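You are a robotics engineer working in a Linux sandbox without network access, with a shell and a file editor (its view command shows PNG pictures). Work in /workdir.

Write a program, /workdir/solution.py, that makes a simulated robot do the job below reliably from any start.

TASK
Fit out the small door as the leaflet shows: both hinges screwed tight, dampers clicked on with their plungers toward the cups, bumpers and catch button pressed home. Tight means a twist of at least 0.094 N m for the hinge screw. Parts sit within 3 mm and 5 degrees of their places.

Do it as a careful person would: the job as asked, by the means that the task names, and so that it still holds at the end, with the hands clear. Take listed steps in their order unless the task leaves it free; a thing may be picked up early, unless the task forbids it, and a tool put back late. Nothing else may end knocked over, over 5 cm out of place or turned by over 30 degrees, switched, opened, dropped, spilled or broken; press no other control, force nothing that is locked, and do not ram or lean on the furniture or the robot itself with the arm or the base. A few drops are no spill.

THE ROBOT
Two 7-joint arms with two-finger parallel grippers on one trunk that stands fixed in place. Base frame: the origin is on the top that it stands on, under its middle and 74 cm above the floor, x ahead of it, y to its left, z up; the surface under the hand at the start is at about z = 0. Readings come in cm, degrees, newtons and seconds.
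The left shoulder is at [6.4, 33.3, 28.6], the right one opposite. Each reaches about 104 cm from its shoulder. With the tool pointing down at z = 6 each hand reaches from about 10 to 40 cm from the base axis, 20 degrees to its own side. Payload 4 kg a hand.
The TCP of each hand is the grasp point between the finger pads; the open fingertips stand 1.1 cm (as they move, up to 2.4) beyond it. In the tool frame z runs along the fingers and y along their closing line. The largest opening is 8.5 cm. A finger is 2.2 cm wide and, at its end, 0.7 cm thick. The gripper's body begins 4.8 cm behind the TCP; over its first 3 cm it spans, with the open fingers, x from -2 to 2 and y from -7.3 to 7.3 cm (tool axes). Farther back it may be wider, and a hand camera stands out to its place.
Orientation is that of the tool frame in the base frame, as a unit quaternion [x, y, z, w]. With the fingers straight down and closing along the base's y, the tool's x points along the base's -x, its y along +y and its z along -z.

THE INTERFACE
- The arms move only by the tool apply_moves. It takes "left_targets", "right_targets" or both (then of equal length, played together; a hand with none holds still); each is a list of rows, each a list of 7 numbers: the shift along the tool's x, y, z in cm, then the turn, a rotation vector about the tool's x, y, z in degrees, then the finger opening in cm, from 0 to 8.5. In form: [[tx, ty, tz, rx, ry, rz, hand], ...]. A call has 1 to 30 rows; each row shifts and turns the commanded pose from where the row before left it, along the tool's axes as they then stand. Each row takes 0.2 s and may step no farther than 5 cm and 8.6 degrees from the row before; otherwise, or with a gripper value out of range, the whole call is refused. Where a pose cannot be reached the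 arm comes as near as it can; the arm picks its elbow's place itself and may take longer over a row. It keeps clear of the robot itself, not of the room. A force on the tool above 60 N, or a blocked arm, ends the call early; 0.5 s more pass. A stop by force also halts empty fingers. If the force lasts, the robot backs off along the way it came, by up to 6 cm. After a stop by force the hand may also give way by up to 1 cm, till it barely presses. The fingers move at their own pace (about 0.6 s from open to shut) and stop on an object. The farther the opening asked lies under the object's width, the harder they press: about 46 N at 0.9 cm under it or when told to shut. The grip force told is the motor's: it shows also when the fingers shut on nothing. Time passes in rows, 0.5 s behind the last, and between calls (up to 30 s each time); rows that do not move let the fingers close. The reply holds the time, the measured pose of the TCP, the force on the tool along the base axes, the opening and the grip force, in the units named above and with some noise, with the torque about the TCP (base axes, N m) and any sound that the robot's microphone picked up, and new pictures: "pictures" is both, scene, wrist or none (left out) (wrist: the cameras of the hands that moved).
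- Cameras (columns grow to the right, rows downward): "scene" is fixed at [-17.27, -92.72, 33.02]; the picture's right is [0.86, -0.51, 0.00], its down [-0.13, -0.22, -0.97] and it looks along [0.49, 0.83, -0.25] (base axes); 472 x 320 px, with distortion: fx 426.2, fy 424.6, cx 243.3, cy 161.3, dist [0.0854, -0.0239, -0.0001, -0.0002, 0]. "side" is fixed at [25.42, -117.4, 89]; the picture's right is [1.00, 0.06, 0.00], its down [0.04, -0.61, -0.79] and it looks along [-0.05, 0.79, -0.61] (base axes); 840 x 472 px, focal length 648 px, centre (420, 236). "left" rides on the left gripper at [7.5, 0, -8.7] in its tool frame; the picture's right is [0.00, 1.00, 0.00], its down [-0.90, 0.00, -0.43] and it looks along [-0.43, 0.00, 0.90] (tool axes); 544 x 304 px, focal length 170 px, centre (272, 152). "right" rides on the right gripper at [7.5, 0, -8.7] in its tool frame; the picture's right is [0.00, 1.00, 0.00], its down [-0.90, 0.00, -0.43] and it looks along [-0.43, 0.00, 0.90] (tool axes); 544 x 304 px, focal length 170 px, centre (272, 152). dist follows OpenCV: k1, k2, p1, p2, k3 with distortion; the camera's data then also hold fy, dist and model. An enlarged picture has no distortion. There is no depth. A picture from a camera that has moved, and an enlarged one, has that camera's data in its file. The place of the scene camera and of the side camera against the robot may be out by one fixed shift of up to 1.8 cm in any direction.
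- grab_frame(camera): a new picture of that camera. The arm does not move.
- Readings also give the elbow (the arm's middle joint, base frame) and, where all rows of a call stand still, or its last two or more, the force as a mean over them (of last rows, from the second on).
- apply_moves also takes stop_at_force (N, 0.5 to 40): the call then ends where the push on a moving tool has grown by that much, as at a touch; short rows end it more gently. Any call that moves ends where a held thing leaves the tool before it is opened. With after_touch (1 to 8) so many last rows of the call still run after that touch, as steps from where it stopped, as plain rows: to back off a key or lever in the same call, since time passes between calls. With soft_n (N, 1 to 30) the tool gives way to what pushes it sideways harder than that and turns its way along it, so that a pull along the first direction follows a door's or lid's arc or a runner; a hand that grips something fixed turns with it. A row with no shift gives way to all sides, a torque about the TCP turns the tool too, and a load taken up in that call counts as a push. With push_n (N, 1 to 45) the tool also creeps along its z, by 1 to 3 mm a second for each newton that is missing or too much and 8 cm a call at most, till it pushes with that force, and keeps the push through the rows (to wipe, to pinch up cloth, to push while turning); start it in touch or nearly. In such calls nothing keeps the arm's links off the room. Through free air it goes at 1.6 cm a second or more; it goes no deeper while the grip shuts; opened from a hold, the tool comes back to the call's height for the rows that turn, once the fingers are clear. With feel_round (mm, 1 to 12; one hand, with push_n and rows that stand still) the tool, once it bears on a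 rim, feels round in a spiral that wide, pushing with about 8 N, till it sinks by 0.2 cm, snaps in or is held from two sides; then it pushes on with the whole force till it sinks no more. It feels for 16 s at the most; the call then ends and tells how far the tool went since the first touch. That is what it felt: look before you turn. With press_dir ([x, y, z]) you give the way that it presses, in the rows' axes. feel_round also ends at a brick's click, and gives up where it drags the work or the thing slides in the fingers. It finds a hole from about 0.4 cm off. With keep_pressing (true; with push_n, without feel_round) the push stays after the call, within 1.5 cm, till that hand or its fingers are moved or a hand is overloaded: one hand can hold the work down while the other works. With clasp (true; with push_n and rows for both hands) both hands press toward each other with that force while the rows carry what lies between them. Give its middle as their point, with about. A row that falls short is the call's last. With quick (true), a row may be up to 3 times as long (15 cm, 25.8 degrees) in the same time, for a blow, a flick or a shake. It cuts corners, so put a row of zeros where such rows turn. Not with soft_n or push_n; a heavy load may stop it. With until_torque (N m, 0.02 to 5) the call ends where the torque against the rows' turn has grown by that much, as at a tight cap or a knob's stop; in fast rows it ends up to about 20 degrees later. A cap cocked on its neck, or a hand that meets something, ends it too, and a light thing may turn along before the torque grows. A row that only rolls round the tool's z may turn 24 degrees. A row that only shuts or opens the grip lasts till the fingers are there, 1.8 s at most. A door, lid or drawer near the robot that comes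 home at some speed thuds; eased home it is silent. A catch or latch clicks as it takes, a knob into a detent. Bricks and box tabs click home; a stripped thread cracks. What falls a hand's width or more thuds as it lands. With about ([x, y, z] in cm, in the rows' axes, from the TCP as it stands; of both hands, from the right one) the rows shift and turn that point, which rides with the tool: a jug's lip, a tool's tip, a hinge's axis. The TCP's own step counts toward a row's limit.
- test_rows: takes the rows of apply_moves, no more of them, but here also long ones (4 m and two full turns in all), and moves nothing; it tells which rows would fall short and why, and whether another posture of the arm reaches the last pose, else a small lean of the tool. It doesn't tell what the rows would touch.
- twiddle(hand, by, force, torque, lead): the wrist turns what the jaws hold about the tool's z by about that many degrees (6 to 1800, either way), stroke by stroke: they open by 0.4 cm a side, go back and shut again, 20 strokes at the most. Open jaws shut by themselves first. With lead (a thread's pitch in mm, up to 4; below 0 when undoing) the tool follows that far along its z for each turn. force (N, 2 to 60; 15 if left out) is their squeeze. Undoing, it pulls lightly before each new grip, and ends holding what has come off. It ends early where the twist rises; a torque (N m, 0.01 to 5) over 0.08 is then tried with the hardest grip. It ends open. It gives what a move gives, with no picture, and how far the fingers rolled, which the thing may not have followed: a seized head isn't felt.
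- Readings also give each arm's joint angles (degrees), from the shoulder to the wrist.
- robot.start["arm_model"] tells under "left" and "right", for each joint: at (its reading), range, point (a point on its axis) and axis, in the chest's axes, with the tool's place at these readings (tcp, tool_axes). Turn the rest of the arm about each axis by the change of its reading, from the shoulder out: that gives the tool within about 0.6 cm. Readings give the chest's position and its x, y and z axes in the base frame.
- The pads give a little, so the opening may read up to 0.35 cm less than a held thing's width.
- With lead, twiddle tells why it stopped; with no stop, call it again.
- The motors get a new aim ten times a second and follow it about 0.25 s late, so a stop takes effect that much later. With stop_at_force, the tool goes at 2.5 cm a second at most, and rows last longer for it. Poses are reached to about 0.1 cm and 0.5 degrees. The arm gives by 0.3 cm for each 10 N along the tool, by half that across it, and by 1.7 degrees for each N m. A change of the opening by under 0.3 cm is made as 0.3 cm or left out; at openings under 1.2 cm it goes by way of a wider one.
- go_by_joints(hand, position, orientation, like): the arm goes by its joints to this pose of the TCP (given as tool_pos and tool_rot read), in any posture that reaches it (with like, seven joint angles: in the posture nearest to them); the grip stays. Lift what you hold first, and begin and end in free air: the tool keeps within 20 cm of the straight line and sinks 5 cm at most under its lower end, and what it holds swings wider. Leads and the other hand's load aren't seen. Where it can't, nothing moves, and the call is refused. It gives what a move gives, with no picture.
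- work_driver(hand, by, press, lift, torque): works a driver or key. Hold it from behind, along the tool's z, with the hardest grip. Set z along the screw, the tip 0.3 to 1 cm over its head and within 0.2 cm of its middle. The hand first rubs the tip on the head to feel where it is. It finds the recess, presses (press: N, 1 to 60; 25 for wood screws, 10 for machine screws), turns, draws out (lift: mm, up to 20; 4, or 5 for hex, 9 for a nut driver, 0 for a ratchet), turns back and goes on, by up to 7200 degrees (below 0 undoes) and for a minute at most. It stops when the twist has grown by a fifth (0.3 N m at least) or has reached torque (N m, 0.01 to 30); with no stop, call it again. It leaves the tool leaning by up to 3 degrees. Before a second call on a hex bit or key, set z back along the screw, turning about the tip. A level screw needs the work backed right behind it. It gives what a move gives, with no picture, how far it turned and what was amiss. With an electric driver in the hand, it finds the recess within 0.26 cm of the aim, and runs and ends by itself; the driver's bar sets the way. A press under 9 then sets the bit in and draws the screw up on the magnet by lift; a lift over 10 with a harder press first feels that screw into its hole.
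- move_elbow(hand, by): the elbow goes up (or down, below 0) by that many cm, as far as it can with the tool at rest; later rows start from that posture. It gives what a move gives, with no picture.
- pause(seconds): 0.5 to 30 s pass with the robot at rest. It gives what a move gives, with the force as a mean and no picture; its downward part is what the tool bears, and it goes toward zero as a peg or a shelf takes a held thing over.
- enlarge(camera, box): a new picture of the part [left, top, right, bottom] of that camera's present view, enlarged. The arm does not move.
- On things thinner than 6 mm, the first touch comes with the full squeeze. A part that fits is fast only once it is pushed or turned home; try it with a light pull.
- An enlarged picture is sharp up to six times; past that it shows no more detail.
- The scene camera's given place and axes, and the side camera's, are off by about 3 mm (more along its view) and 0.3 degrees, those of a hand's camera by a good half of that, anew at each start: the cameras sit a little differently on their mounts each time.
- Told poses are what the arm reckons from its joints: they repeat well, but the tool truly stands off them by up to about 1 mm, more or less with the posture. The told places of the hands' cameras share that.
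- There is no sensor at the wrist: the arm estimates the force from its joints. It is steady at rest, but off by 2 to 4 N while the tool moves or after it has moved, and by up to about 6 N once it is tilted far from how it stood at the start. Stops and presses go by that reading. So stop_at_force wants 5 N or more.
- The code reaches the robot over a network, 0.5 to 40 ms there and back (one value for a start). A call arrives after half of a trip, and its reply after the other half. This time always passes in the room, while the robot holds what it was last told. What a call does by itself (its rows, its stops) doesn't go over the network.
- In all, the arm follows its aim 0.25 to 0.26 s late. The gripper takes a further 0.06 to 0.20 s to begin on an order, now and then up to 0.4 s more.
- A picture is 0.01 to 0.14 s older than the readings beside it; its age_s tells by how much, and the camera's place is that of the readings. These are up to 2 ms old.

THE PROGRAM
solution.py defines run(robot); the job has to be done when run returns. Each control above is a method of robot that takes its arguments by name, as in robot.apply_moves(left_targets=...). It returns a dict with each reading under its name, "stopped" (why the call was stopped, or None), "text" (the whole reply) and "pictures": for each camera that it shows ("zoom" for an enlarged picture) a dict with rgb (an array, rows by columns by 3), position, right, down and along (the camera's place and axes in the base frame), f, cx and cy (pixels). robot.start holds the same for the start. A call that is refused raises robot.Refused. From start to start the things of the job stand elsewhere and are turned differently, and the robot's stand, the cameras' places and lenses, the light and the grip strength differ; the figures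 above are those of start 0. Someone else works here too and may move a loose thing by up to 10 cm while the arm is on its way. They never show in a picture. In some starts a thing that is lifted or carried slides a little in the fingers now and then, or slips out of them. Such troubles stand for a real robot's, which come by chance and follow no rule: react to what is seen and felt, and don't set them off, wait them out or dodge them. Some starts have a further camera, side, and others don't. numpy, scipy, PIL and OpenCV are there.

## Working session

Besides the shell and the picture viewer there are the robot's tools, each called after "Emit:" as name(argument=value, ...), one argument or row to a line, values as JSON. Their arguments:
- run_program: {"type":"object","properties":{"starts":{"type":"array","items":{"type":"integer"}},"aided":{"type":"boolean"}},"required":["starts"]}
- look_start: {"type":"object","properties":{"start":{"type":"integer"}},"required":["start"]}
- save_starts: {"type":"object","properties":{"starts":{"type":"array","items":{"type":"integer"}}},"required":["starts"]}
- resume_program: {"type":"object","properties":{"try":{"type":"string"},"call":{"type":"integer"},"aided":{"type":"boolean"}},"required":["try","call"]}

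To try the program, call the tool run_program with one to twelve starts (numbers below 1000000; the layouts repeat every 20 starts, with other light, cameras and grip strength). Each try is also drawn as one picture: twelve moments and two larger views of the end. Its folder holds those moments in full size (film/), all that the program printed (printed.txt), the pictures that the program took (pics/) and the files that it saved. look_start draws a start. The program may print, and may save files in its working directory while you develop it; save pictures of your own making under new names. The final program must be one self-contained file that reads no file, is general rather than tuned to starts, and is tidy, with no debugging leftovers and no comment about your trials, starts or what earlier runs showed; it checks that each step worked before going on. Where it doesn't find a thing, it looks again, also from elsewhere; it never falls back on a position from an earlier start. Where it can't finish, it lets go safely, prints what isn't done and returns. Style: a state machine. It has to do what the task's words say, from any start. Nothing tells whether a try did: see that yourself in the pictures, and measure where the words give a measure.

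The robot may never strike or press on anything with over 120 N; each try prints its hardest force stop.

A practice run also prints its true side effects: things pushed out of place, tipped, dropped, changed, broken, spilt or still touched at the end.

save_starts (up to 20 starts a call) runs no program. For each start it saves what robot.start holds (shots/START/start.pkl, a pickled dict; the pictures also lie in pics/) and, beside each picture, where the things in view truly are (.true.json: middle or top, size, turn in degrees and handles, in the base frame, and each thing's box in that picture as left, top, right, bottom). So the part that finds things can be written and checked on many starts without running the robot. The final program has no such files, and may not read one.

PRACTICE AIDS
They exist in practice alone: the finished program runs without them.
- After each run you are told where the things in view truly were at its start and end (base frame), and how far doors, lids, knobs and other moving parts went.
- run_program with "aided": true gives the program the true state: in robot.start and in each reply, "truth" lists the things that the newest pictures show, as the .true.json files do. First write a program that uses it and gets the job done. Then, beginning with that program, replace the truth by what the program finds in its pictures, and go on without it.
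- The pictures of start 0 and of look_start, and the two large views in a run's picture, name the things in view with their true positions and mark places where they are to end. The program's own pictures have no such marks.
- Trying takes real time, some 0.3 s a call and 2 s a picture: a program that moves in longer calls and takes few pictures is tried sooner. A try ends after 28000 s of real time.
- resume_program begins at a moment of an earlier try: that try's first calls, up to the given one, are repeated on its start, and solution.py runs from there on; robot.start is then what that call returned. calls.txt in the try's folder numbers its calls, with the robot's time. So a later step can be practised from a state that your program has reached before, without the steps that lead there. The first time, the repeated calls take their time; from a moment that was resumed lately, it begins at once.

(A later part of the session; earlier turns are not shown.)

```bash
cd /workdir && cat src/c_shapes.py src/d_eye.py src/e_door.py
```

```text
# ----------------------------------------------------------------------------- shapes

def corners(xs, ys, zs):
    return np.array([[x, y, z] for x in xs for y in ys for z in zs], float)


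def ring(x, y, z, radius, count):
    """Points round a level circle, and its directions there."""
    angles = np.arange(count) * 2.0 * np.pi / count
    cos, sin, zero = np.cos(angles), np.sin(angles), np.zeros(count)
    return np.column_stack([x + radius * cos, y + radius * sin, z + zero]), np.column_stack([-sin, cos, zero])


def stretch(a, b, step):
    """Points along a straight edge, and its direction there."""
    count = max(1, round(np.linalg.norm(b - a) / step))
    return a + np.outer((np.arange(count) + 0.5) / count, b - a), np.tile(unit(b - a), (count, 1))


class Solid:
    """A shape made of boxes (xs, ys, zs) and round pieces (x, y, z, radius, higher z, radius),
    with circles (x, y, z, radius) marked on it. Its edges are sampled a step apart."""

    def __init__(self, boxes=(), rounds=(), circles=(), step=0.15):
        self.rounds, self.step = rounds, step
        self.blocks = [corners(*box) for box in boxes]
        edges = [stretch(block[i], block[i | bit], step)
                 for block in self.blocks for i in range(8) for bit in (1, 2, 4) if not i & bit]
        circles = set(circles)
        for x, y, z0, r0, z1, r1 in rounds:
            self.blocks.append(np.vstack([ring(x, y, z0, r0, 16)[0], ring(x, y, z1, r1, 16)[0]]))
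            circles |= {(x, y, z0, r0), (x, y, z1, r1)}
        edges += [ring(*circle, max(10, int(6.3 * circle[3] / step))) for circle in sorted(circles)]
        self.points, self.tangents = (np.vstack(column) for column in zip(*edges))
        faces = [np.unique(ConvexHull(block).equations.round(6), axis=0) for block in self.blocks]
        self.first_faces = np.cumsum([0] + [len(f) for f in faces[:-1]])
        self.normals, self.offsets = np.vstack(faces)[:, :3], -np.vstack(faces)[:, 3] - 0.005
        self.corners = np.vstack(self.blocks)
        self.middles = np.array([(block.max(0) + block.min(0)) / 2 for block in self.blocks])
        self.halves = np.array([np.ptp(block, axis=0) / 2 for block in self.blocks])

    def entry(self, eye, points):
        """The share of the way from an eye to each point at which the shape is met; inf if never."""
        toward = (points - eye) @ self.normals.T + 1e-12
        share = (self.offsets - self.normals @ eye) / toward
        enter = np.maximum.reduceat(np.where(toward < 0, share, -np.inf), self.first_faces, axis=1)
        leave = np.minimum.reduceat(np.where(toward > 0, share, np.inf), self.first_faces, axis=1)
        return np.where((enter < leave) & (leave > 0), enter, np.inf).min(1)

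    def edges(self, eye):
        """The edge points that an eye sees, their directions, the direction across each
        edge, and whether that leads out of the outline (1), into it (-1) or neither (0)."""
        edges = [(self.points, self.tangents)]
        for x, y, z0, r0, z1, r1 in self.rounds:
            away, slope = eye[:2] - (x, y), (r1 - r0) / (z1 - z0)
            cosine = (r0 + slope * (eye[2] - z0)) / max(np.linalg.norm(away), 1e-6)
            for sign in (-1.0, 1.0) if abs(cosine) < 1.0 else ():
                out = level(heading(away) + sign * np.degrees(np.arccos(cosine)))
                edges.append(stretch(r0 * out + (x, y, z0), r1 * out + (x, y, z1), 0.7 * self.step))
        points, tangents = (np.vstack(column) for column in zip(*edges))
        across = np.cross(tangents, unit(points - eye))
        seen = (self.entry(eye, points) > 1.0 - 0.04 / np.linalg.norm(eye)) & (np.linalg.norm(across, axis=1) > 0.3)
        points, tangents, across = points[seen], tangents[seen], unit(across[seen])
        inner, outer = (np.isfinite(self.entry(eye, points + s * 0.4 * self.step * across)) for s in (-1, 1))
        return points, tangents, across, inner.astype(float) - outer


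class Body:
    """A shape at a pose."""

    def __init__(self, solid, pose):
        self.solid, self.pose = solid, pose

    @property
    def blocks(self):
        return [self.pose.at(block) for block in self.solid.blocks]

    def hides(self, eye, points):
        return self.solid.entry(self.pose.local(eye), self.pose.local(points)) < 1.0


def span(half):
    return -half, half


def fingertip(gap):
    """How far the fingertips stand beyond the TCP at an opening."""
    return 2.4 - 5.715 + np.sqrt(5.715 ** 2 - (gap / 2.0 - 0.55) ** 2)


PAD = 1.1                 # half the width of a finger's pad
PAD_THICKNESS = 0.75


@lru_cache(maxsize=None)
def fingers(gap):
    """The pads, the links behind them and the palm, in the tool frame."""
    tip, half = fingertip(gap), gap / 2.0
    boxes = []
    for x, inner, outer, low, high in ((PAD, 0.0, PAD_THICKNESS, 0.0, 3.8), (0.8, 0.7, 1.5, 0.55, 4.0),
                                       (2.0, 0.0, 3.2, 3.7, 5.4), (2.0, 0.0, 4.7 - 0.4 * half, 5.4, tip + 7.0)):
        boxes += [(span(x), (s * (half + inner), s * (half + outer)), (tip - high, tip - low)) for s in (-1, 1)]
    return Solid(boxes + [(span(2.0), span(max(6.4, half + 3.0)), (-8.5, -5.8))], step=5.0)


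# The door: the origin is the middle of its top face, the cups lie toward -y.
DOOR_TOP = 1.9
HINGE_SEATS = np.array([[-8.5, -8.1, 0.0], [8.5, -8.1, 0.0]])       # between each hinge's screw holes
CUPS = np.array([[-8.5, -9.05, 0.0], [8.5, -9.05, 0.0]])
SCREW_HOLES = np.array([[-10.9, -8.1, 0.0], [-6.1, -8.1, 0.0], [6.1, -8.1, 0.0], [10.9, -8.1, 0.0]])
BUMPER_HOLES = np.array([[-12.5, 9.3, 0.0], [12.5, 9.3, 0.0]])
BUTTON_HOLE = np.array([0.0, 9.3, 0.0])
DOOR_HOLES = np.vstack([SCREW_HOLES, BUMPER_HOLES, BUTTON_HOLE])
HOLE_RADIUS = 0.24
DOOR = Solid([(span(15.0), span(11.3), (-DOOR_TOP, 0.0))], step=0.8)

# The boards that the parts come on, and the block with the screwdrivers: the origin is on top.
BOARD_TOP, RAIL_TOP = 2.2, 3.4
SCREW_BOARD = Solid([(span(5.5), span(8.5), (-BOARD_TOP, 0.0))], step=0.5)
HINGE_BOARD = Solid([(span(11.0), span(8.5), (-BOARD_TOP, 0.0))], step=0.5)
BLOCK_TOP = 7.0
BLOCK = Solid([(span(3.5), span(9.5), (-BLOCK_TOP, 0.0))], step=0.5)

# The leaflet: the origin is the middle of its foot; it leans back toward x.
LEAFLET = Solid([((0.0, 0.3), span(21.0), (0.0, 32.5))], step=1.0)
LEAFLET_LEAN = 35.5
LEAFLET_ZONE = Solid([((-0.5, 8.0), span(26.0), (-2.0, 33.0))], step=100.0)

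# The screwdrivers: the origin is on top of the handle; the electric one's bar lies along x.
DRIVER_TOP, DRIVER_LENGTH = 22.6, 22.0
DRIVER = Solid([(span(2.0), span(2.0), (-11.5, -0.3))], step=0.4)
HAND_DRIVER_TOP = 19.6
HAND_DRIVER = Solid(rounds=[(0.0, 0.0, -10.0, 1.2, 0.0, 1.5)], step=0.4)

# A hinge: the origin is on top of its flange, between the screw holes; x runs along its arm.
FLANGE = 0.25
FLANGE_HOLES = np.array([[0.0, -2.4, 0.0], [0.0, 2.4, 0.0]])
ARM_TOP = 1.53
HINGE = Solid([((1.45, 7.9), span(0.75), (0.2, ARM_TOP)),
               ((0.63, 1.5), (0.43, 0.58), (-0.1, 0.6)), ((0.63, 1.5), (-0.58, -0.43), (-0.1, 0.6)),
               (span(0.91), (1.55, 3.11), (-FLANGE, 0.0)), (span(0.91), (-3.11, -1.55), (-FLANGE, 0.0))],
              [(0.95, 0.0, -FLANGE, 1.85, 0.0, 1.85), (0.95, 0.0, -1.38, 1.72, -FLANGE, 1.72)],
              [(0.95, 0.0, 0.0, 1.55), (0.0, -2.4, 0.0, 0.3), (0.0, 2.4, 0.0, 0.3)], step=0.25)

# A damper: the origin is on top of its body; x runs toward the plunger.
DAMPER = Solid([(span(1.6), span(1.1), (-1.2, 0.0)), ((1.6, 2.8), span(0.7), (-0.95, -0.2)),
                (span(1.4), (0.8, 1.1), (-2.0, -1.2)), (span(1.4), (-1.1, -0.8), (-2.0, -1.2))], step=0.2)


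STEM = 0.5                # how thick the stem of a screw, bumper or button is


class Peg:
    """A screw, bumper or button. Its origin is the middle of its head, and its stem runs along -z.
    It lies at one of some tilts (rests), or stands in its board with the origin so high above it."""

    def __init__(self, name, radius, head, crown, stem, rests, stands, recesses=()):
        self.name, self.radius, self.head, self.rests, self.stands = name, radius, head, rests, stands
        self.top, self.tip = head / 2 + crown[0], head / 2 + stem
        self.length = self.top + self.tip
        rounds = [(0.0, 0.0, -head / 2, radius, head / 2, radius), (0.0, 0.0, head / 2, radius, self.top, crown[1])]
        circles = [(0.0, 0.0, self.top, recess) for recess in recesses]
        self.solid, self.cap = (Solid((), [(0.0, 0.0, -low, STEM / 2, -head / 2, STEM / 2)] + rounds, circles, 0.1)
                                for low in (self.tip, stands))

    def lying(self, place, tilt, yaw):
        """Its pose on a surface: tilted from upright, with the stem toward yaw."""
        rot = rot_z(yaw) @ rot_y(-tilt)
        return Pose(place - UP * (self.solid.corners @ rot[2]).min(), rot)


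SCREW = Peg("screw", 0.45, 0.3, (0.12, 0.37), 1.3, (80.0, 180.0), 0.67, [0.28])
BUMPER = Peg("bumper", 0.6, 0.56, (0.14, 0.48), 0.9, (90.0, 67.0, 180.0), 0.48)
BUTTON = Peg("catch button", 0.9, 0.5, (0.1, 0.8), 0.9, (52.0, 90.0, 180.0), 0.45)
PEGS = (SCREW, BUMPER, BUTTON)


# ----------------------------------------------------------------------------- the hand and its camera

CAMERA = Pose([7.5, 0.0, -8.7], np.array([[0.0, 1.0, 0.0], [-0.9027, 0.0, -0.4303], [-0.4303, 0.0, 0.9027]]).T)


class View:
    """A picture of a hand's camera."""

    def __init__(self, picture, mount, white, gap, load):
        self.rgb, self.white = np.float32(picture["rgb"]), white
        self.told = Pose(picture["position"], np.column_stack([picture[k] for k in ("right", "down", "along")]))
        self.camera = self.told @ mount
        self.tool = self.told @ CAMERA.inverse()
        self.f = picture["f"]
        self.centre = np.array([picture["cx"], picture["cy"]]) - 0.5
        self.gap, self.load = gap, load

    def of_load(self):
        """The same view in the tool frame, for a look at what the hand holds."""
        view = copy(self)
        view.__dict__.pop("unhidden", None)
        view.camera, view.tool, view.load = self.tool.inverse() @ self.camera, Pose(np.zeros(3)), None
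        return view

    def balanced(self, white):
        """The same view with another colour taken for white."""
        self.white = white
        self.__dict__.pop("tones", None)
        return self

    def pixels(self, points):
        local = self.camera.local(points)
        return self.centre + self.f * local[..., :2] / np.maximum(local[..., 2:], 1e-3)

    def rays(self, pixels):
        flat = (np.asarray(pixels, float) - self.centre) / self.f
        return np.concatenate([flat, np.ones(flat.shape[:-1] + (1,))], -1) @ self.camera.rot.T

    def on_plane(self, pixels, height):
        rays = self.rays(pixels)
        return self.camera.pos + rays * (height - self.camera.pos[2]) / rays[..., 2:]

    def scale(self, point):
        """Pixels to a cm at a point."""
        return self.f / self.camera.local(point)[2]

    def cover(self, blocks, grow=0):
        """Where convex blocks appear in the picture."""
        mask = np.zeros(self.rgb.shape[:2], np.uint8)
        for block in blocks:
            depth = self.camera.local(block)[:, 2] - 2.0
            front, back = block[depth > 0.0, None], block[depth <= 0.0]
            share = depth[depth > 0.0, None] / np.subtract.outer(depth[depth > 0.0], depth[depth <= 0.0])
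            shown = np.concatenate([front, front + share[..., None] * (back - front)], axis=1).reshape(-1, 3)
            if len(shown):
                cv2.fillConvexPoly(mask, cv2.convexHull(np.int32(self.pixels(shown) * 16)), 1, shift=4)
        return cv2.dilate(mask, disc(grow)) > 0 if grow else mask > 0

    @property
    def hand(self):
        """The hand's own fingers and its load."""
        load = [Body(self.load.solid, self.tool @ self.load.pose)] if self.load else []
        return [Body(fingers(round(self.gap, 1)), self.tool)] + load

    @cached_property
    def unhidden(self):
        """Where the hand is not in the way."""
        return ~self.cover([block for body in self.hand for block in body.blocks], int(0.012 * self.f))

    @cached_property
    def tones(self):
        """Logarithms of the brightness, of red against blue, and of green against both."""
        red, green, blue = cv2.split(np.log(cv2.GaussianBlur(self.rgb, (0, 0), 0.6) + 5.0))
        return cv2.merge([(red + green + blue) / 3.0, red - blue - self.white[0],
                          green - (red + blue) / 2.0 - self.white[1]])


def disc(radius):
    size = 2 * int(round(radius)) + 1
    return cv2.getStructuringElement(cv2.MORPH_ELLIPSE, (size, size))


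class Plan:
    """A view laid onto a level plane: columns run along the base's x, rows along its y."""

    def __init__(self, view, height, centre, reach, step):
        self.view, self.height, self.step = view, height, step
        reach = np.broadcast_to(reach, 2)
        self.corner = np.asarray(centre, float)[:2] - reach
        columns, rows = (2 * reach / step).astype(int) + 1
        rot, offset = view.camera.rot, np.r_[self.corner, height] - view.camera.pos
        lens = np.array([[view.f, 0, view.centre[0]], [0, view.f, view.centre[1]], [0, 0, 1]])
        self.warp = lens @ np.column_stack([step * rot[0], step * rot[1], offset @ rot])
        self.size = (int(columns), int(rows))
        self.rgb = self.lay(view.rgb, cv2.BORDER_REPLICATE)
        depth = np.add.outer(self.warp[2, 1] * np.arange(rows), self.warp[2, 0] * np.arange(columns))
        self.seen = (self.lay(view.unhidden.astype(np.float32)) > 0.99) & (depth + self.warp[2, 2] > 0)

    def lay(self, image, border=cv2.BORDER_CONSTANT):
        flags = cv2.INTER_LINEAR | cv2.WARP_INVERSE_MAP
        return cv2.warpPerspective(image, self.warp, self.size, flags=flags, borderMode=border)

    def cover(self, blocks):
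        """Where convex blocks appear in the plan."""
        mask = np.zeros(self.size[::-1], np.uint8)
        for block in blocks:
            eye = self.view.camera.pos
            flat = eye[:2] + (block[:, :2] - eye[:2]) * (eye[2] - self.height) / np.maximum(eye[2] - block[:, 2:], 0.5)
            hull = cv2.convexHull(np.int32((flat - self.corner) / self.step * 16))
            cv2.fillConvexPoly(mask, hull, 1, shift=4)
        return mask > 0

    def point(self, column, row):
        return np.r_[self.corner + self.step * np.array([column, row]), self.height]


def piece_together(tiles, axis):
    """Joins pictures along an axis, with their exposures evened out."""
    for k in range(1, len(tiles)):
        ours, theirs = np.take(tiles[k], 1, axis), np.take(tiles[k - 1], -2, axis)
        tiles[k] = tiles[k] * np.float32(np.median((theirs + 1.0) / (ours + 1.0)))
    return np.concatenate(tiles, axis)


class Eye:
    """A hand's camera, with the error of its mount and its colour cast once they are known."""

    SIZE = np.array([544.0, 304.0])

    def __init__(self, arm):
        self.arm = arm
        self.focal = arm.robot.start["pictures"][arm.name]["f"]
        self.mount, self.white = Pose(np.zeros(3)), np.zeros(2, np.float32)

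    @staticmethod
    def station(point, distance, rot, above=15.0):
        """The tool pose that sees a point from a distance, so many degrees above the picture's middle."""
        ray = rot @ CAMERA.rot @ rot_x(above)[:, 2]
        return Pose(np.asarray(point) - distance * ray - rot @ CAMERA.pos, rot)

    def look(self, points, margin=0.0, density=0.0):
        """A view enlarged to hold some points and a margin; it is pieced together where it takes
        several pictures to give so many pixels to a cm."""
        local = (self.arm.pose @ CAMERA @ self.mount).local(np.atleast_2d(points))
        depth = np.maximum(local[:, 2:], 1.0)
        pixels = self.SIZE / 2 + self.focal * local[:, :2] / depth
        low = np.clip((pixels - self.focal * margin / depth).min(0), 0, self.SIZE - 2)
        high = np.clip((pixels + self.focal * margin / depth).max(0), low + 1, self.SIZE)
        zoom = np.clip(max(np.min(self.SIZE / (high - low)), density * np.median(depth) / self.focal), 1.01, 6.0)
        tiles = np.clip(np.ceil((high - low) * zoom / self.SIZE - 0.1), 1, np.floor(zoom)).astype(int)
        tile = self.SIZE / zoom
        low = np.clip((low + high - tiles * tile) / 2, 0, self.SIZE - tiles * tile)
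        first, rows = None, []
        for row in range(tiles[1]):
            rows.append([])
            for column in range(tiles[0]):
                corner = low + tile * (column, row)
                box = [float(v) for v in (*corner, *np.minimum(corner + tile, self.SIZE))]
                picture = self.arm.robot.enlarge(camera=self.arm.name, box=box)["pictures"]["zoom"]
                first = first or picture
                scale = first["f"] / picture["f"]
                shift = [first[k] - scale * picture[k] for k in ("cx", "cy")] - self.SIZE * (column, row)
                warp = np.column_stack([scale * np.eye(2), shift])
                rows[-1].append(cv2.warpAffine(np.float32(picture["rgb"]), warp, (544, 304),
                                               borderMode=cv2.BORDER_REPLICATE))
        return View({**first, "rgb": piece_together([piece_together(row, 1) for row in rows], 0)},
                    self.mount, self.white, self.arm.gap, self.arm.load)


# ----------------------------------------------------------------------------- the door

def grey(rgb):
    return np.asarray(rgb, np.float32).mean(2)


def find_holes(view, height, centre, reach):
    """Dark dots of a drilled hole's size on a plain light face."""
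    plan = Plan(view, height, centre, reach, np.clip(0.7 / view.scale(np.r_[centre[:2], height]), 0.02, 0.06))
    light = grey(plan.rgb)
    radius = HOLE_RADIUS / plan.step
    ratio = light / np.maximum(cv2.morphologyEx(light, cv2.MORPH_CLOSE, disc(1.7 * radius)), 1.0)
    count, _, stats, centres = cv2.connectedComponentsWithStats(((ratio < 0.68) & plan.seen).astype(np.uint8))
    holes, half = [], int(2.2 * radius) + 1
    rows, columns = np.mgrid[-half:half + 1, -half:half + 1]
    for (_, _, width, tall, area), (column, row) in zip(stats[1:], centres[1:]):
        c, r = int(round(column)), int(round(row))
        window = np.s_[max(r - half, 0):r + half + 1, max(c - half, 0):c + half + 1]
        if not 0.45 < area / (np.pi * radius ** 2) < 1.7 or max(width, tall) > 3.2 * radius \
                or ratio[window].shape != rows.shape or not plan.seen[window].all():
            continue
        away = np.hypot(columns + c - column, rows + r - row) / radius
        if np.percentile(ratio[window][(away > 1.6) & (away < 2.2)], 10) < 0.85:
            continue
        weight = np.clip((0.88 - ratio[window]) / 0.35, 0, 1) * (away < 1.6)
        holes.append(plan.point(c + (weight * columns).sum() / weight.sum(), r + (weight * rows).sum() / weight.sum()))
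    return np.array(holes).reshape(-1, 3)


def fit_flat(model, seen):
    """The level pose that lays model points onto seen ones."""
    a, b = model - model.mean(0), seen - seen.mean(0)
    rot = rot_z(np.degrees(np.arctan2(np.sum(a[:, 0] * b[:, 1] - a[:, 1] * b[:, 0]), np.sum(a[:, :2] * b[:, :2]))))
    return Pose(seen.mean(0) - rot @ model.mean(0), rot)


def pair_up(expected, seen, within):
    """Indices of expected points and of the seen ones that lie near them."""
    if len(seen) == 0:
        return np.zeros(0, int), np.zeros(0, int)
    apart = np.linalg.norm(expected[:, None, :2] - seen[None, :, :2], axis=2)
    found = np.nonzero(apart.min(1) < within)[0]
    return found, apart.argmin(1)[found]


def match_door(holes, least=5, within=0.4):
    """The door's pose from the pattern of its holes, or None."""
    best, best_score = None, least - 1.0
    spans = np.linalg.norm(holes[:, None] - holes[None], axis=2)
    for i in range(len(DOOR_HOLES)):
        for j in range(i):
            span = np.linalg.norm(DOOR_HOLES[i] - DOOR_HOLES[j])
            for pair in np.argwhere(np.abs(spans - span) < within) if span > 10 else ():
                guess = fit_flat(DOOR_HOLES[[i, j]], holes[pair])
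                ours, theirs = pair_up(guess.at(DOOR_HOLES), holes, within)
                if len(ours) >= least and np.ptp(DOOR_HOLES[ours, 1]) > 1:
                    door = fit_flat(DOOR_HOLES[ours], holes[theirs])
                    score = len(ours) - np.linalg.norm(door.at(DOOR_HOLES[ours]) - holes[theirs], axis=1).mean()
                    if score > best_score:
                        best, best_score = door, score
    return best


def calibrate(views, door):
    """A camera's mount and the door's pose, from views of the door's holes out of several tool poses."""
    sights = []
    for view in views:
        holes = find_holes(view, door.pos[2], door.pos, 19.0)
        ours, theirs = pair_up(door.at(DOOR_HOLES), holes, 0.9)
        if len(ours):
            sights.append((view, DOOR_HOLES[ours], view.pixels(holes[theirs])))
    if len(sights) < 3:
        raise Failed("too few views of the door's holes")

    def unpack(x):
        return Pose(x[:3], from_vector(x[3:6])), Pose(door.pos + x[6:9], rot_z(door.yaw + x[9]))

    def misses(x):
        mount, placed = unpack(x)
        out = [x[:3] / 0.15, x[3:6] / 0.18, x[8:9] / 0.1]
        for view, model, pixels in sights:
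            view.camera = view.told @ mount
            miss = (view.on_plane(pixels, placed.pos[2]) - placed.at(model))[:, :2]
            out += [(miss - miss.mean(0)).ravel() / 0.04, miss.mean(0) / 0.04]
        return np.concatenate(out)

    fit = least_squares(misses, np.zeros(10), loss="soft_l1", f_scale=2.0)
    return (*unpack(fit.x), 0.04 * np.sqrt(np.mean(fit.fun[7:] ** 2)))


def whiteness(view, door):
    """The colour that the door's white face has in a view."""
    face = view.cover([door.at(corners(span(13.0), (-5.0, 8.0), (0.0,)))]) & view.unhidden
    return np.median(view.tones[face], axis=0)[1:]
```

```bash
cd /workdir && cat src/h_things.py src/i_room.py
```

```text
# ----------------------------------------------------------------------------- the things to be handled

FIT, PASS, MOVE = range(3)      # a grasp serves to fit a thing, to pass it to the other hand, or only to move it

PITCHES = (0, -10, 10, -20, 20, -30, 30, -40, 40, -50, 50)
OFFSETS = (0.0, -0.45, 0.45, -0.85, 0.85)


class Grasp:
    """A way to hold a thing: the tool's pose in the thing's frame and the width between the pads.
    A point of the thing lies between the pads, x off their middle and depth behind their tips."""

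    def __init__(self, rot, point, x, depth, width, slack):
        self.tool = Pose(point - rot @ [x, 0.0, fingertip(width) - depth], rot)
        self.point, self.width, self.opening = np.array(point, float), width, round(width + slack, 2)
        self.use, self.cost, self.failures = FIT, 0.6 * abs(x), 0

    @property
    def tips(self):
        return self.tool.at(corners(span(PAD), (0.0,), (fingertip(self.width),)))

    def serving(self, use, cost=0.0):
        self.use, self.cost = use, self.cost + cost
        return self


class Loose(Body):
    """A thing that rests on a ground of some height. The hand looks at it from its standoff
    before it takes it, knows it where it fits with its likeness, and frees it by its lift."""

    standoff, likeness, lift = 3.0, 0.45, 2.5

    def __init__(self, name, solid, pose, ground):
        super().__init__(solid, pose)
        self.name, self.whole, self.ground, self.tried = name, solid, ground, []

    def awkward_grasps(self):
        return ()


class Hinge(Loose):
    def __init__(self, pose, ground):
        super().__init__("hinge", HINGE, pose, ground)

    def grasps(self):
        for yaw, pitch, along, x in product((0, 180), PITCHES[:9], (3.6, 4.6), (0.0, 0.5)):
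            yield Grasp(aim(yaw, pitch), (along, 0.0, 0.95), x * np.sign(pitch), 0.6, 1.5, 1.8).serving(FIT, along - 3.6)

    def refit(self, view, room):
        self.pose, score = fit_hinge([view], self.pose, room.fittings, (0.5, 0.5, 0.1, 4.0, 1.0, 1.0))
        return score


class Damper(Loose):
    def __init__(self, pose, ground):
        super().__init__("damper", DAMPER, pose, ground)

    def grasps(self):
        for yaw, pitch in product((0, 180), PITCHES[:9]):
            yield Grasp(aim(yaw, pitch), (0.0, 0.0, -0.5), 0.01 * pitch, 0.45, 2.2, 1.2)

    def refit(self, view, room):
        sight = Sight(view, colourless(view, view.scale(self.pose.pos)), room.fittings)
        self.pose, score = fit(DAMPER, slide(self.pose), (0.5, 0.5, 5.0), [sight])
        return score


class Driver(Loose):
    """The electric screwdriver. It is held with the camera on the side where its bar hides the least."""

    standoff, lift = 4.0, 9.5

    def __init__(self, pose):
        super().__init__("screwdriver", DRIVER, pose, 0.0)
        self.whole = DRIVER_IN_HAND

    def grasps(self):
        yield Grasp(aim(0.0), (0.0, 0.0, -2.3), 0.0, fingertip(4.2), 4.2, 2.0)

    def refit(self, view, room):
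        self.pose, score = fit_driver(view, self.pose)
        return score


class Part(Loose):
    """A screw, bumper or button, tilted so far from upright."""

    standoff, lift = 0.0, 2.0

    def __init__(self, peg, pose, tilt, ground):
        super().__init__(peg.name, peg.solid if tilt else peg.cap, pose, ground)
        self.peg, self.whole, self.tilt = peg, peg.solid, tilt

    def fit(self, sight, reach, angle):
        """Moves it to where a picture shows it, and tells how well it fits there."""
        self.pose, score = fit(self.solid, slide(self.pose), (reach, reach, angle if self.tilt % 180 else 0.1), [sight])
        return score

    def refit(self, view, room):
        return self.fit(sight_of(view, np.r_[self.pose.pos[:2], self.ground], room), 0.45, 12.0)

    def grasps(self):
        """The grasps across its head or its stem."""
        peg, inward, lies = self.peg, self.pose.rot.T, self.tilt % 180
        along = heading(self.pose.rot[:, 2]) if lies else self.pose.yaw
        for yaw, pitch, x in product(range(0, 360, 180 if lies else 20), PITCHES + (-60,), OFFSETS):
            rot = inward @ aim(along + yaw, pitch)
            head = Grasp(rot, (0.0, 0.0, 0.0), x, 0.36 if lies and peg is BUTTON else 0.25, 2.0 * peg.radius, 0.9)
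            upright = rot[2, 2] < -0.7 and head.tips[:, 2].min() + peg.tip > 0.7
            stem_hidden = 0.07 * max(0.0, -pitch)
            yield head.serving(FIT, 2.0 * (1.0 + rot[2, 2]) + stem_hidden) if upright else head.serving(MOVE)
            stem = Grasp(rot, (0.0, 0.0, 0.28 - peg.tip), x, 0.28, STEM, 1.0)
            if self.tilt == 180.0 and stem.tips[:, 2].max() < -peg.head / 2 - 0.22:
                yield stem.serving(PASS)
        if 75.0 < self.tilt < 100.0:
            point = np.array([0.0, 0.0, 0.3 - peg.tip])
            depth = min(0.4, self.pose.at(point)[2] - self.ground - 0.03)
            for yaw, side in ((0.0, -1.0), (180.0, 1.0)):
                x = side * (PAD - (0.42 if peg is SCREW else 0.3))
                yield Grasp(inward @ aim(along + yaw), point, x, depth, STEM, 1.0).serving(PASS, -0.5 * side)

    def awkward_grasps(self):
        """Grasps from any side, on whatever comes between the pads, for a part in a tight corner."""
        points = self.pose.at(self.solid.points)
        middle = self.pose.pos if self.tilt % 180 == 0 else points.mean(0)
        for yaw, pitch, roll in product(range(0, 360, 15), PITCHES + (-5, 5, -15, 15), (0, -8, 8)):
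            rot = aim(yaw, pitch) @ rot_x(roll)
            local = (points - middle) @ rot
            reach = np.ptp(local[:, 1]) / 2 + 0.4 + PAD_THICKNESS
            for x in OFFSETS + (-1.15, 1.15):
                lowest = middle[2] - x * rot[2, 0] - PAD * abs(rot[2, 0]) - reach * abs(rot[2, 1])
                depth = (self.ground + 0.06 - lowest) / rot[2, 2]
                inside = np.minimum(PAD - np.abs(local[:, 0] + x), depth - local[:, 2])
                held, near = local[inside > 0.17], local[inside > -0.1]
                if len(held) > 8 and np.ptp(held[:, 1]) > max(0.45, np.ptp(near[:, 1]) - 0.2):
                    ends = [held[side * held[:, 1] > (side * held[:, 1]).max() - 0.05].mean(0) for side in (-1, 1)]
                    skew = np.linalg.norm(swing(ends[1] - ends[0], (0.0, 1.0, 0.0)))
                    point, width = middle + rot[:, 1] * (ends[0][1] + ends[1][1]) / 2, np.ptp(held[:, 1])
                    grasp = Grasp(self.pose.rot.T @ rot, self.pose.local(point), x, depth, width, 0.7 + -width % 0.25)
                    yield grasp.serving(MOVE, 2.0 + 0.1 * abs(roll) + 0.1 * skew)

    def offered(self, across):
        """The grasp on its head from straight above, with the pads' edges along a direction."""
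        edge = unit(np.r_[across[:2], 0.0])
        rot = np.column_stack([edge, np.cross(-UP, edge), -UP])
        return Grasp(rot, (0.0, 0.0, 0.0), 0.0, 0.22, 2.0 * self.peg.radius, 0.8)


# ----------------------------------------------------------------------------- keeping clear

TABLE = Solid([(span(150.0), span(150.0), (-10.0, 0.0))], step=100.0)
UNKNOWN = Solid([((12.0, 80.0), span(80.0), (0.0, 27.0))], step=100.0)
COLUMN = Solid([(span(4.8), span(2.0), (0.0, 33.0)), (span(2.0), span(4.8), (0.0, 33.0))], step=100.0)
POLE = Solid([(span(4.5), span(4.5), (0.0, 90.0))], step=100.0)
DRIVER_ZONE = Solid([(span(2.15), span(2.15), (-13.4, 0.0)), (span(3.8), span(0.5), (-12.3, -11.3)),
                     (span(1.0), span(1.0), (-15.6, -13.4))], step=100.0)
HAND_DRIVER_ZONE = Solid([(span(1.8), span(1.8), (-12.6, 0.2))], step=100.0)
DRIVER_IN_HAND = Solid([(span(2.1), span(2.1), (-13.4, 0.0)), (span(4.3), span(0.6), (-12.5, -11.0)),
                        (span(0.9), span(0.9), (-17.0, -13.4)), (span(0.3), span(0.3), (-DRIVER_LENGTH, -17.0))], step=100.0)
WRIST = Solid([(span(a * radius), span(b * radius), zs) for radius, zs in ((4.1, (-10.5, -7.0)), (4.6, (-35.0, -10.5)))
               for a, b in ((1.0, 0.41), (0.41, 1.0), (0.74, 0.74))]
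              + [((3.8, 10.4), span(2.2), (-12.5, -8.1)), ((4.6, 7.5), span(4.6), (-21.0, -14.0))], step=100.0)
TOUCHING = -0.12          # the room to spare where a pad just touches something


def boxes_of(bodies):
    """The middles, axes and half sizes of the boxes round the blocks of some bodies."""
    return (np.vstack([body.pose.at(body.solid.middles) for body in bodies]),
            np.vstack([[body.pose.rot] * len(body.solid.middles) for body in bodies]),
            np.vstack([body.solid.halves for body in bodies]))


def limbs(starts, ends, radius):
    """Boxes round the links of an arm."""
    along = unit(ends - starts)
    side = unit(np.cross(along, (0.01, 0.0, 1.0)))
    halves = np.full(starts.shape, radius)
    halves[:, 0] += np.linalg.norm(ends - starts, axis=1) / 2
    return (starts + ends) / 2, np.stack([along, side, np.cross(along, side)], axis=2), halves


def gaps(ours, theirs, enough):
    """For each of our boxes, the gap to the nearest of theirs, exact only where it is less than enough."""
    offset = theirs[0][None] - ours[0][:, None]
    outside = np.abs(np.einsum("nmi,mij->nmj", offset, theirs[1])) - theirs[2]
    near, other = np.nonzero(outside.max(2) - np.linalg.norm(ours[2], axis=1)[:, None] < enough)
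    a, b = ours[1][near].transpose(0, 2, 1), theirs[1][other].transpose(0, 2, 1)
    axes = np.concatenate([a, b, unit(np.cross(a[:, :, None], b[:, None] + 1e-4).reshape(-1, 9, 3))], axis=1)
    apart = (np.abs(axes @ offset[near, other, :, None]) - np.abs(axes @ ours[1][near]) @ ours[2][near, :, None]
             - np.abs(axes @ theirs[1][other]) @ theirs[2][other, :, None])
    least = np.full(len(ours[0]), float(enough))
    np.minimum.at(least, near, apart.max(axis=(1, 2), initial=-np.inf))
    return least


class Room:
    """What is known of the things on the table."""

    def __init__(self, shoulders):
        self.fixed = [Body(TABLE, Pose(np.zeros(3))), Body(POLE, Pose(np.zeros(3)))]
        self.fixed += [Body(COLUMN, Pose(np.r_[at[:2], 0.0], rot_z(yaw))) for at in shoulders for yaw in (0, 45)]
        self.things = {}
        self.loose = []

    def named(self, *beginnings):
        return [body for name, body in self.things.items() if name.startswith(beginnings)]

    @property
    def grounds(self):
        return self.named("door", "screw board", "hinge board")

    @property
    def fittings(self):
        """All but the grounds and the loose things."""
        return self.fixed[1:] + [body for body in self.things.values() if body not in self.grounds]

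    def forget(self, thing):
        self.loose[:] = [other for other in self.loose if other is not thing]

    def bodies(self, but=()):
        return [body for body in self.fixed + list(self.things.values()) + self.loose if body not in but]


def hover(pose):
    """Where the tool waits, and looks, before it comes down to a pose."""
    return pose.backed(2.0).raised(1.3)


class Hand(Arm):
    """An arm that plans its ways round the things in the room, and uses its camera."""

    def __init__(self, robot, name):
        super().__init__(robot, name)
        self.eye = Eye(self)
        self.room = self.other = self.held = self.grasp = None
        self.side = np.sign(self.kin.shoulder[1])
        self.home = Pose([26.0, 56.0 * self.side, 33.0], aim(180.0 + 45.0 * self.side))
        self.hub = Pose([32.0, 14.0 * self.side, 36.0], aim(180.0))

    @property
    def load(self):
        """What the hand holds, in the tool frame."""
        return self.held and Body(self.held.whole, self.grasp.tool.inverse())

    def check_load(self):
        if self.held and self.gap < max(0.2, self.grasp.width - 0.8):
            thing, self.held, self.grasp = self.held, None, None
            raise Lost(thing, self.pose.pos, "slipped out of the fingers")

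    def outline(self, poses, gap, load):
        """The boxes round the hand, its load and its forearm at some poses, and the gap each should keep."""
        pos, rot = np.array([pose.pos for pose in poses]), np.array([pose.rot for pose in poses])
        own = [Body(fingers(round(gap, 1)), Pose(np.zeros(3))), Body(WRIST, Pose(np.zeros(3)))]
        middles, axes, halves = boxes_of(own + ([load] if load else []))
        _, wrist, elbow = self.kin.posture(poses)
        hand = (pos[:, None] + middles @ rot.transpose(0, 2, 1), rot[:, None] @ axes, np.tile(halves, (len(pos), 1, 1)))
        boxes = [np.concatenate([part, limb[:, None]], axis=1) for part, limb in zip(hand, limbs(wrist, elbow, 4.6))]
        margins = np.r_[0.02 + 0.035 * np.abs(2.4 - middles[:, 2]), 1.5]
        return [part.reshape(-1, *part.shape[2:]) for part in boxes], margins

    def spare(self, poses, gap=None, load=None, but=(), alone=False):
        """How much room the hand has to spare at each of some poses, up to 2 cm; if alone,
        once the other hand is parked."""
        other = self.other
        elbow = other.kin.posture([other.home])[2] if alone else other.reading("elbow")[None]
        things = [boxes_of(self.room.bodies(but)), limbs(other.kin.shoulder[None], elbow, 5.0),
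                  other.outline([other.home if alone else other.goal], other.gap, other.load)[0]]
        boxes, margins = self.outline(poses, self.opening if gap is None else gap, load)
        least = gaps(boxes, [np.concatenate(column) for column in zip(*things)], 4.0)
        return np.minimum((least.reshape(len(poses), -1) - margins).min(1), 2.0)

    def access(self, poses, gap, ground, but=()):
        """The room to spare beside the hand as it comes down to each of some poses over a ground
        of some height; -1 where it can't."""
        spare = np.full(len(poses), -1.0)
        under = [body for body in [self.room.fixed[0]] + self.room.grounds if body.pose.pos[2] < ground + 0.1]
        fine = np.nonzero(self.kin.reaches(poses) & self.kin.reaches([hover(pose) for pose in poses]))[0]
        if len(fine):
            fine = fine[self.spare([poses[k].raised(0.2) for k in fine], gap, None, but, True) > TOUCHING]
        if len(fine):
            path = [step for k in fine for step in (poses[k], poses[k].raised(1.0), hover(poses[k]))]
            spare[fine] = self.spare(path, gap, None, [*but, *under], True).reshape(-1, 3).min(1)
        return spare

    def view_cost(self, pose, points):
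        """How badly the camera sees some points from a tool pose."""
        eye = pose.at(CAMERA.pos)
        hidden = np.any([body.hides(eye, points) for body in self.room.fittings + self.room.grounds], axis=0).mean()
        return 6.0 * hidden + 0.06 * max(0.0, np.linalg.norm(swing(UP, eye - points.mean(0))) - 30.0)

    def strain(self, poses):
        """How near to their limits some poses take the joints; 100 where they are out of easy reach."""
        joints = self.kin.posture(poses)[0]
        strain = np.sum((joints[..., 3:] / (141.0, 163.0, 110.0, 163.0)) ** 4, axis=-1) + [[0.0], [0.5]]
        return np.where(self.kin.reaches(poses), np.where(self.kin.easy(joints), strain, 100.0).min(0), 100.0)

    def effort(self, a, b):
        return np.linalg.norm(b.pos - a.pos) / 4.0 + np.linalg.norm(to_vector(b.rot @ a.rot.T)) / 8.0

    def leg(self, a, b, joints, flipped, spare):
        """The poses from a to b (none where both are high enough to go by the joints) and
        the joints at the end; None where the way is barred."""
        long_load = self.load is not None and self.load.solid is DRIVER_IN_HAND
        if min(a.pos[2], b.pos[2]) > 29.0 and not long_load:
            postures = self.kin.posture([b])[0][:, 0][::-1 if flipped else 1]
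            easy = postures[self.kin.easy(postures)]
            if self.kin.reaches([b])[0] and (easy[0, 5] * joints[5] > 0.0 or min(a.pos[2], b.pos[2]) > 35.0):
                return [], easy[0]
        leg = None if flipped else self.kin.lead(joints, a, b)
        if leg is None or (abs(leg[1][2]) > max(40.0, abs(joints[2]) + 10.0) and not long_load):
            return None
        close = [pose for p, q in zip([a] + leg[0], leg[0]) for pose in between(p, q, 0, 2.0, 4.0)]
        return leg if self.spare(close, max(self.opening, self.gap), self.load).min() > spare else None

    def way_to(self, goal):
        """The legs (poses, joints at the end, end) that lead to a goal through free air, or None."""
        nodes = [self.goal, goal, self.hub]
        for end in nodes[:2]:
            upright = aim(lean_and_yaw(end.rot)[1])
            nodes += [Pose(np.r_[end.pos[:2], height], upright) for height in (20.0, 31.0, 44.0)]
            nodes += [end.raised(5.0), end.raised(13.0), end.backed(9.0).raised(1.0),
                      end.raised(max(30.0 - end.pos[2], 2.0))]
        nodes.append(goal.raised(max(37.0 - goal.pos[2], 2.0)))
        wanted = np.minimum(self.spare(nodes, max(self.opening, self.gap), self.load) - 0.15, 0.8)
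        wanted[2:] = 0.8
        queue, done, count = [(0.0, 0, 0.0, 0, 0, [], self.joints)], set(), 0
        while queue:
            _, _, cost, last, index, legs, joints = heapq.heappop(queue)
            if index in done:
                continue
            if index != last:
                leg = self.leg(nodes[last], nodes[index], joints, index == len(nodes) - 1,
                               min(wanted[last], wanted[index]))
                if leg is None or (index == 1 and not self.kin.comfortable(leg[1])):
                    continue
                legs, joints = legs + [(*leg, nodes[index])], leg[1]
            if index == 1:
                return legs
            done.add(index)
            for k in set(range(len(nodes))) - done:
                total, count = cost + 2.0 + self.effort(nodes[index], nodes[k]), count + 1
                heapq.heappush(queue, (total + self.effort(nodes[k], goal), count, total, index, k, legs, joints))
        return None

    def travel(self, goal):
        """Goes to a goal; tells whether there was a way."""
        if self.effort(self.goal, goal) < 0.2:
            return self.line(goal)
        legs = self.way_to(goal)
        for by_rows, stage in groupby(legs or [], key=lambda leg: bool(leg[0])):
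            stage = list(stage)
            poses = [pose for leg in stage for pose in leg[0]]
            if not by_rows:
                _, joints, end = stage[-1]
                if not self.swing_to(end, joints):
                    if not (self.swing_to(self.hub, self.kin.posture([self.hub])[0][0, 0]) and self.swing_to(end, joints)):
                        return False
            elif not self.would_reach(poses):
                return False
            elif not self.fly(poses):
                raise Failed(f"the {self.name} arm was held up on its way")
        return legs is not None

    def go(self, goal):
        if not self.travel(goal):
            raise Failed(f"the {self.name} arm finds no way")

    def move(self, goal, stride=0.5):
        """A short straight move close to things."""
        if not self.line(goal, stride, stop_at_force=12.0):
            raise Failed(f"the {self.name} hand met something")

    def park(self):
        if self.off(self.home)[0] > 2.0:
            self.go(self.home)

    def stations(self, point, distance, lean=0.0, unlike=None):
        """Poses to see a point from, best first. The line of sight should lean so much from
        the vertical, and differ from that of an earlier view."""
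        poses = [Eye.station(point, distance + more, aim(yaw, pitch), above) for yaw in range(0, 360, 30)
                 for pitch, above in ((0, 22), (0, 5), (-20, 22), (-45, 22), (20, 22), (20, 5)) for more in (0, 7, 16)]
        poses = [pose for pose, fine in zip(poses, self.kin.reaches(poses)) if fine]
        poses = [pose for pose, spare in zip(poses, self.spare(poses) if poses else ()) if spare > 1.0]
        around = point + np.vstack([ring(0.0, 0.0, 0.0, 0.7, 6)[0], 0.5 * UP])
        hiders = self.room.fittings + self.room.grounds
        options = []
        for pose in poses:
            eye = pose.at(CAMERA.pos)
            line = unit(eye - point)
            cost = 0.5 * self.effort(self.goal, pose) + 0.4 * abs(np.degrees(np.arccos(line[2])) - lean)
            cost += 0.9 * (np.linalg.norm(eye - point) - distance)
            cost += 8.0 * np.any([body.hides(eye, around) for body in hiders], axis=0).sum()
            if unlike is not None:
                cost += 0.8 * max(0.0, 50.0 - np.linalg.norm(swing(line, unit(unlike.camera.pos - point))))
            options.append((cost, pose))
        return [pose for cost, pose in sorted(options, key=lambda option: option[0]) if cost < 60.0]

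    def look(self, points, margin=0.0, density=0.0):
        self.rest()
        return self.eye.look(points, margin, density)

    def peek(self, pose, points, heights):
        """Goes to a place above a pose from where neither hand nor load hides some points."""
        poses = [pose.raised(height).shifted(aside * level(way)) for height in heights
                 for aside, way in [(0.0, 0), *product((1.2, 2.5, 4.0, 6.0), range(0, 360, 45))]]
        own = [Body(fingers(round(self.gap, 1)), Pose(np.zeros(3)))] + ([self.load] if self.held else [])
        costs = 3.0 * np.maximum(0.6 - self.spare(poses, self.gap, self.load), 0.0) + 9.0 * ~self.kin.reaches(poses)
        for k, station in enumerate(poses):
            hidden = [body.hides(CAMERA.pos, station.local(points)) for body in own]
            hidden += [body.hides(station.at(CAMERA.pos), points) for body in self.room.fittings]
            costs[k] += 6.0 * np.any(hidden, axis=0).mean() + 0.1 * np.linalg.norm(station.pos - pose.pos)
        self.go(poses[np.argmin(costs)])

    def look_at(self, point, distance, margin, lean=0.0, unlike=None, density=0.0):
        """Goes where a point can be seen well, and looks; None where there is no such place."""
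        self.other.park()
        for station in self.stations(np.asarray(point, float), distance, lean, unlike)[:8]:
            if self.travel(station):
                return self.look(point, margin, density)
        return None
```

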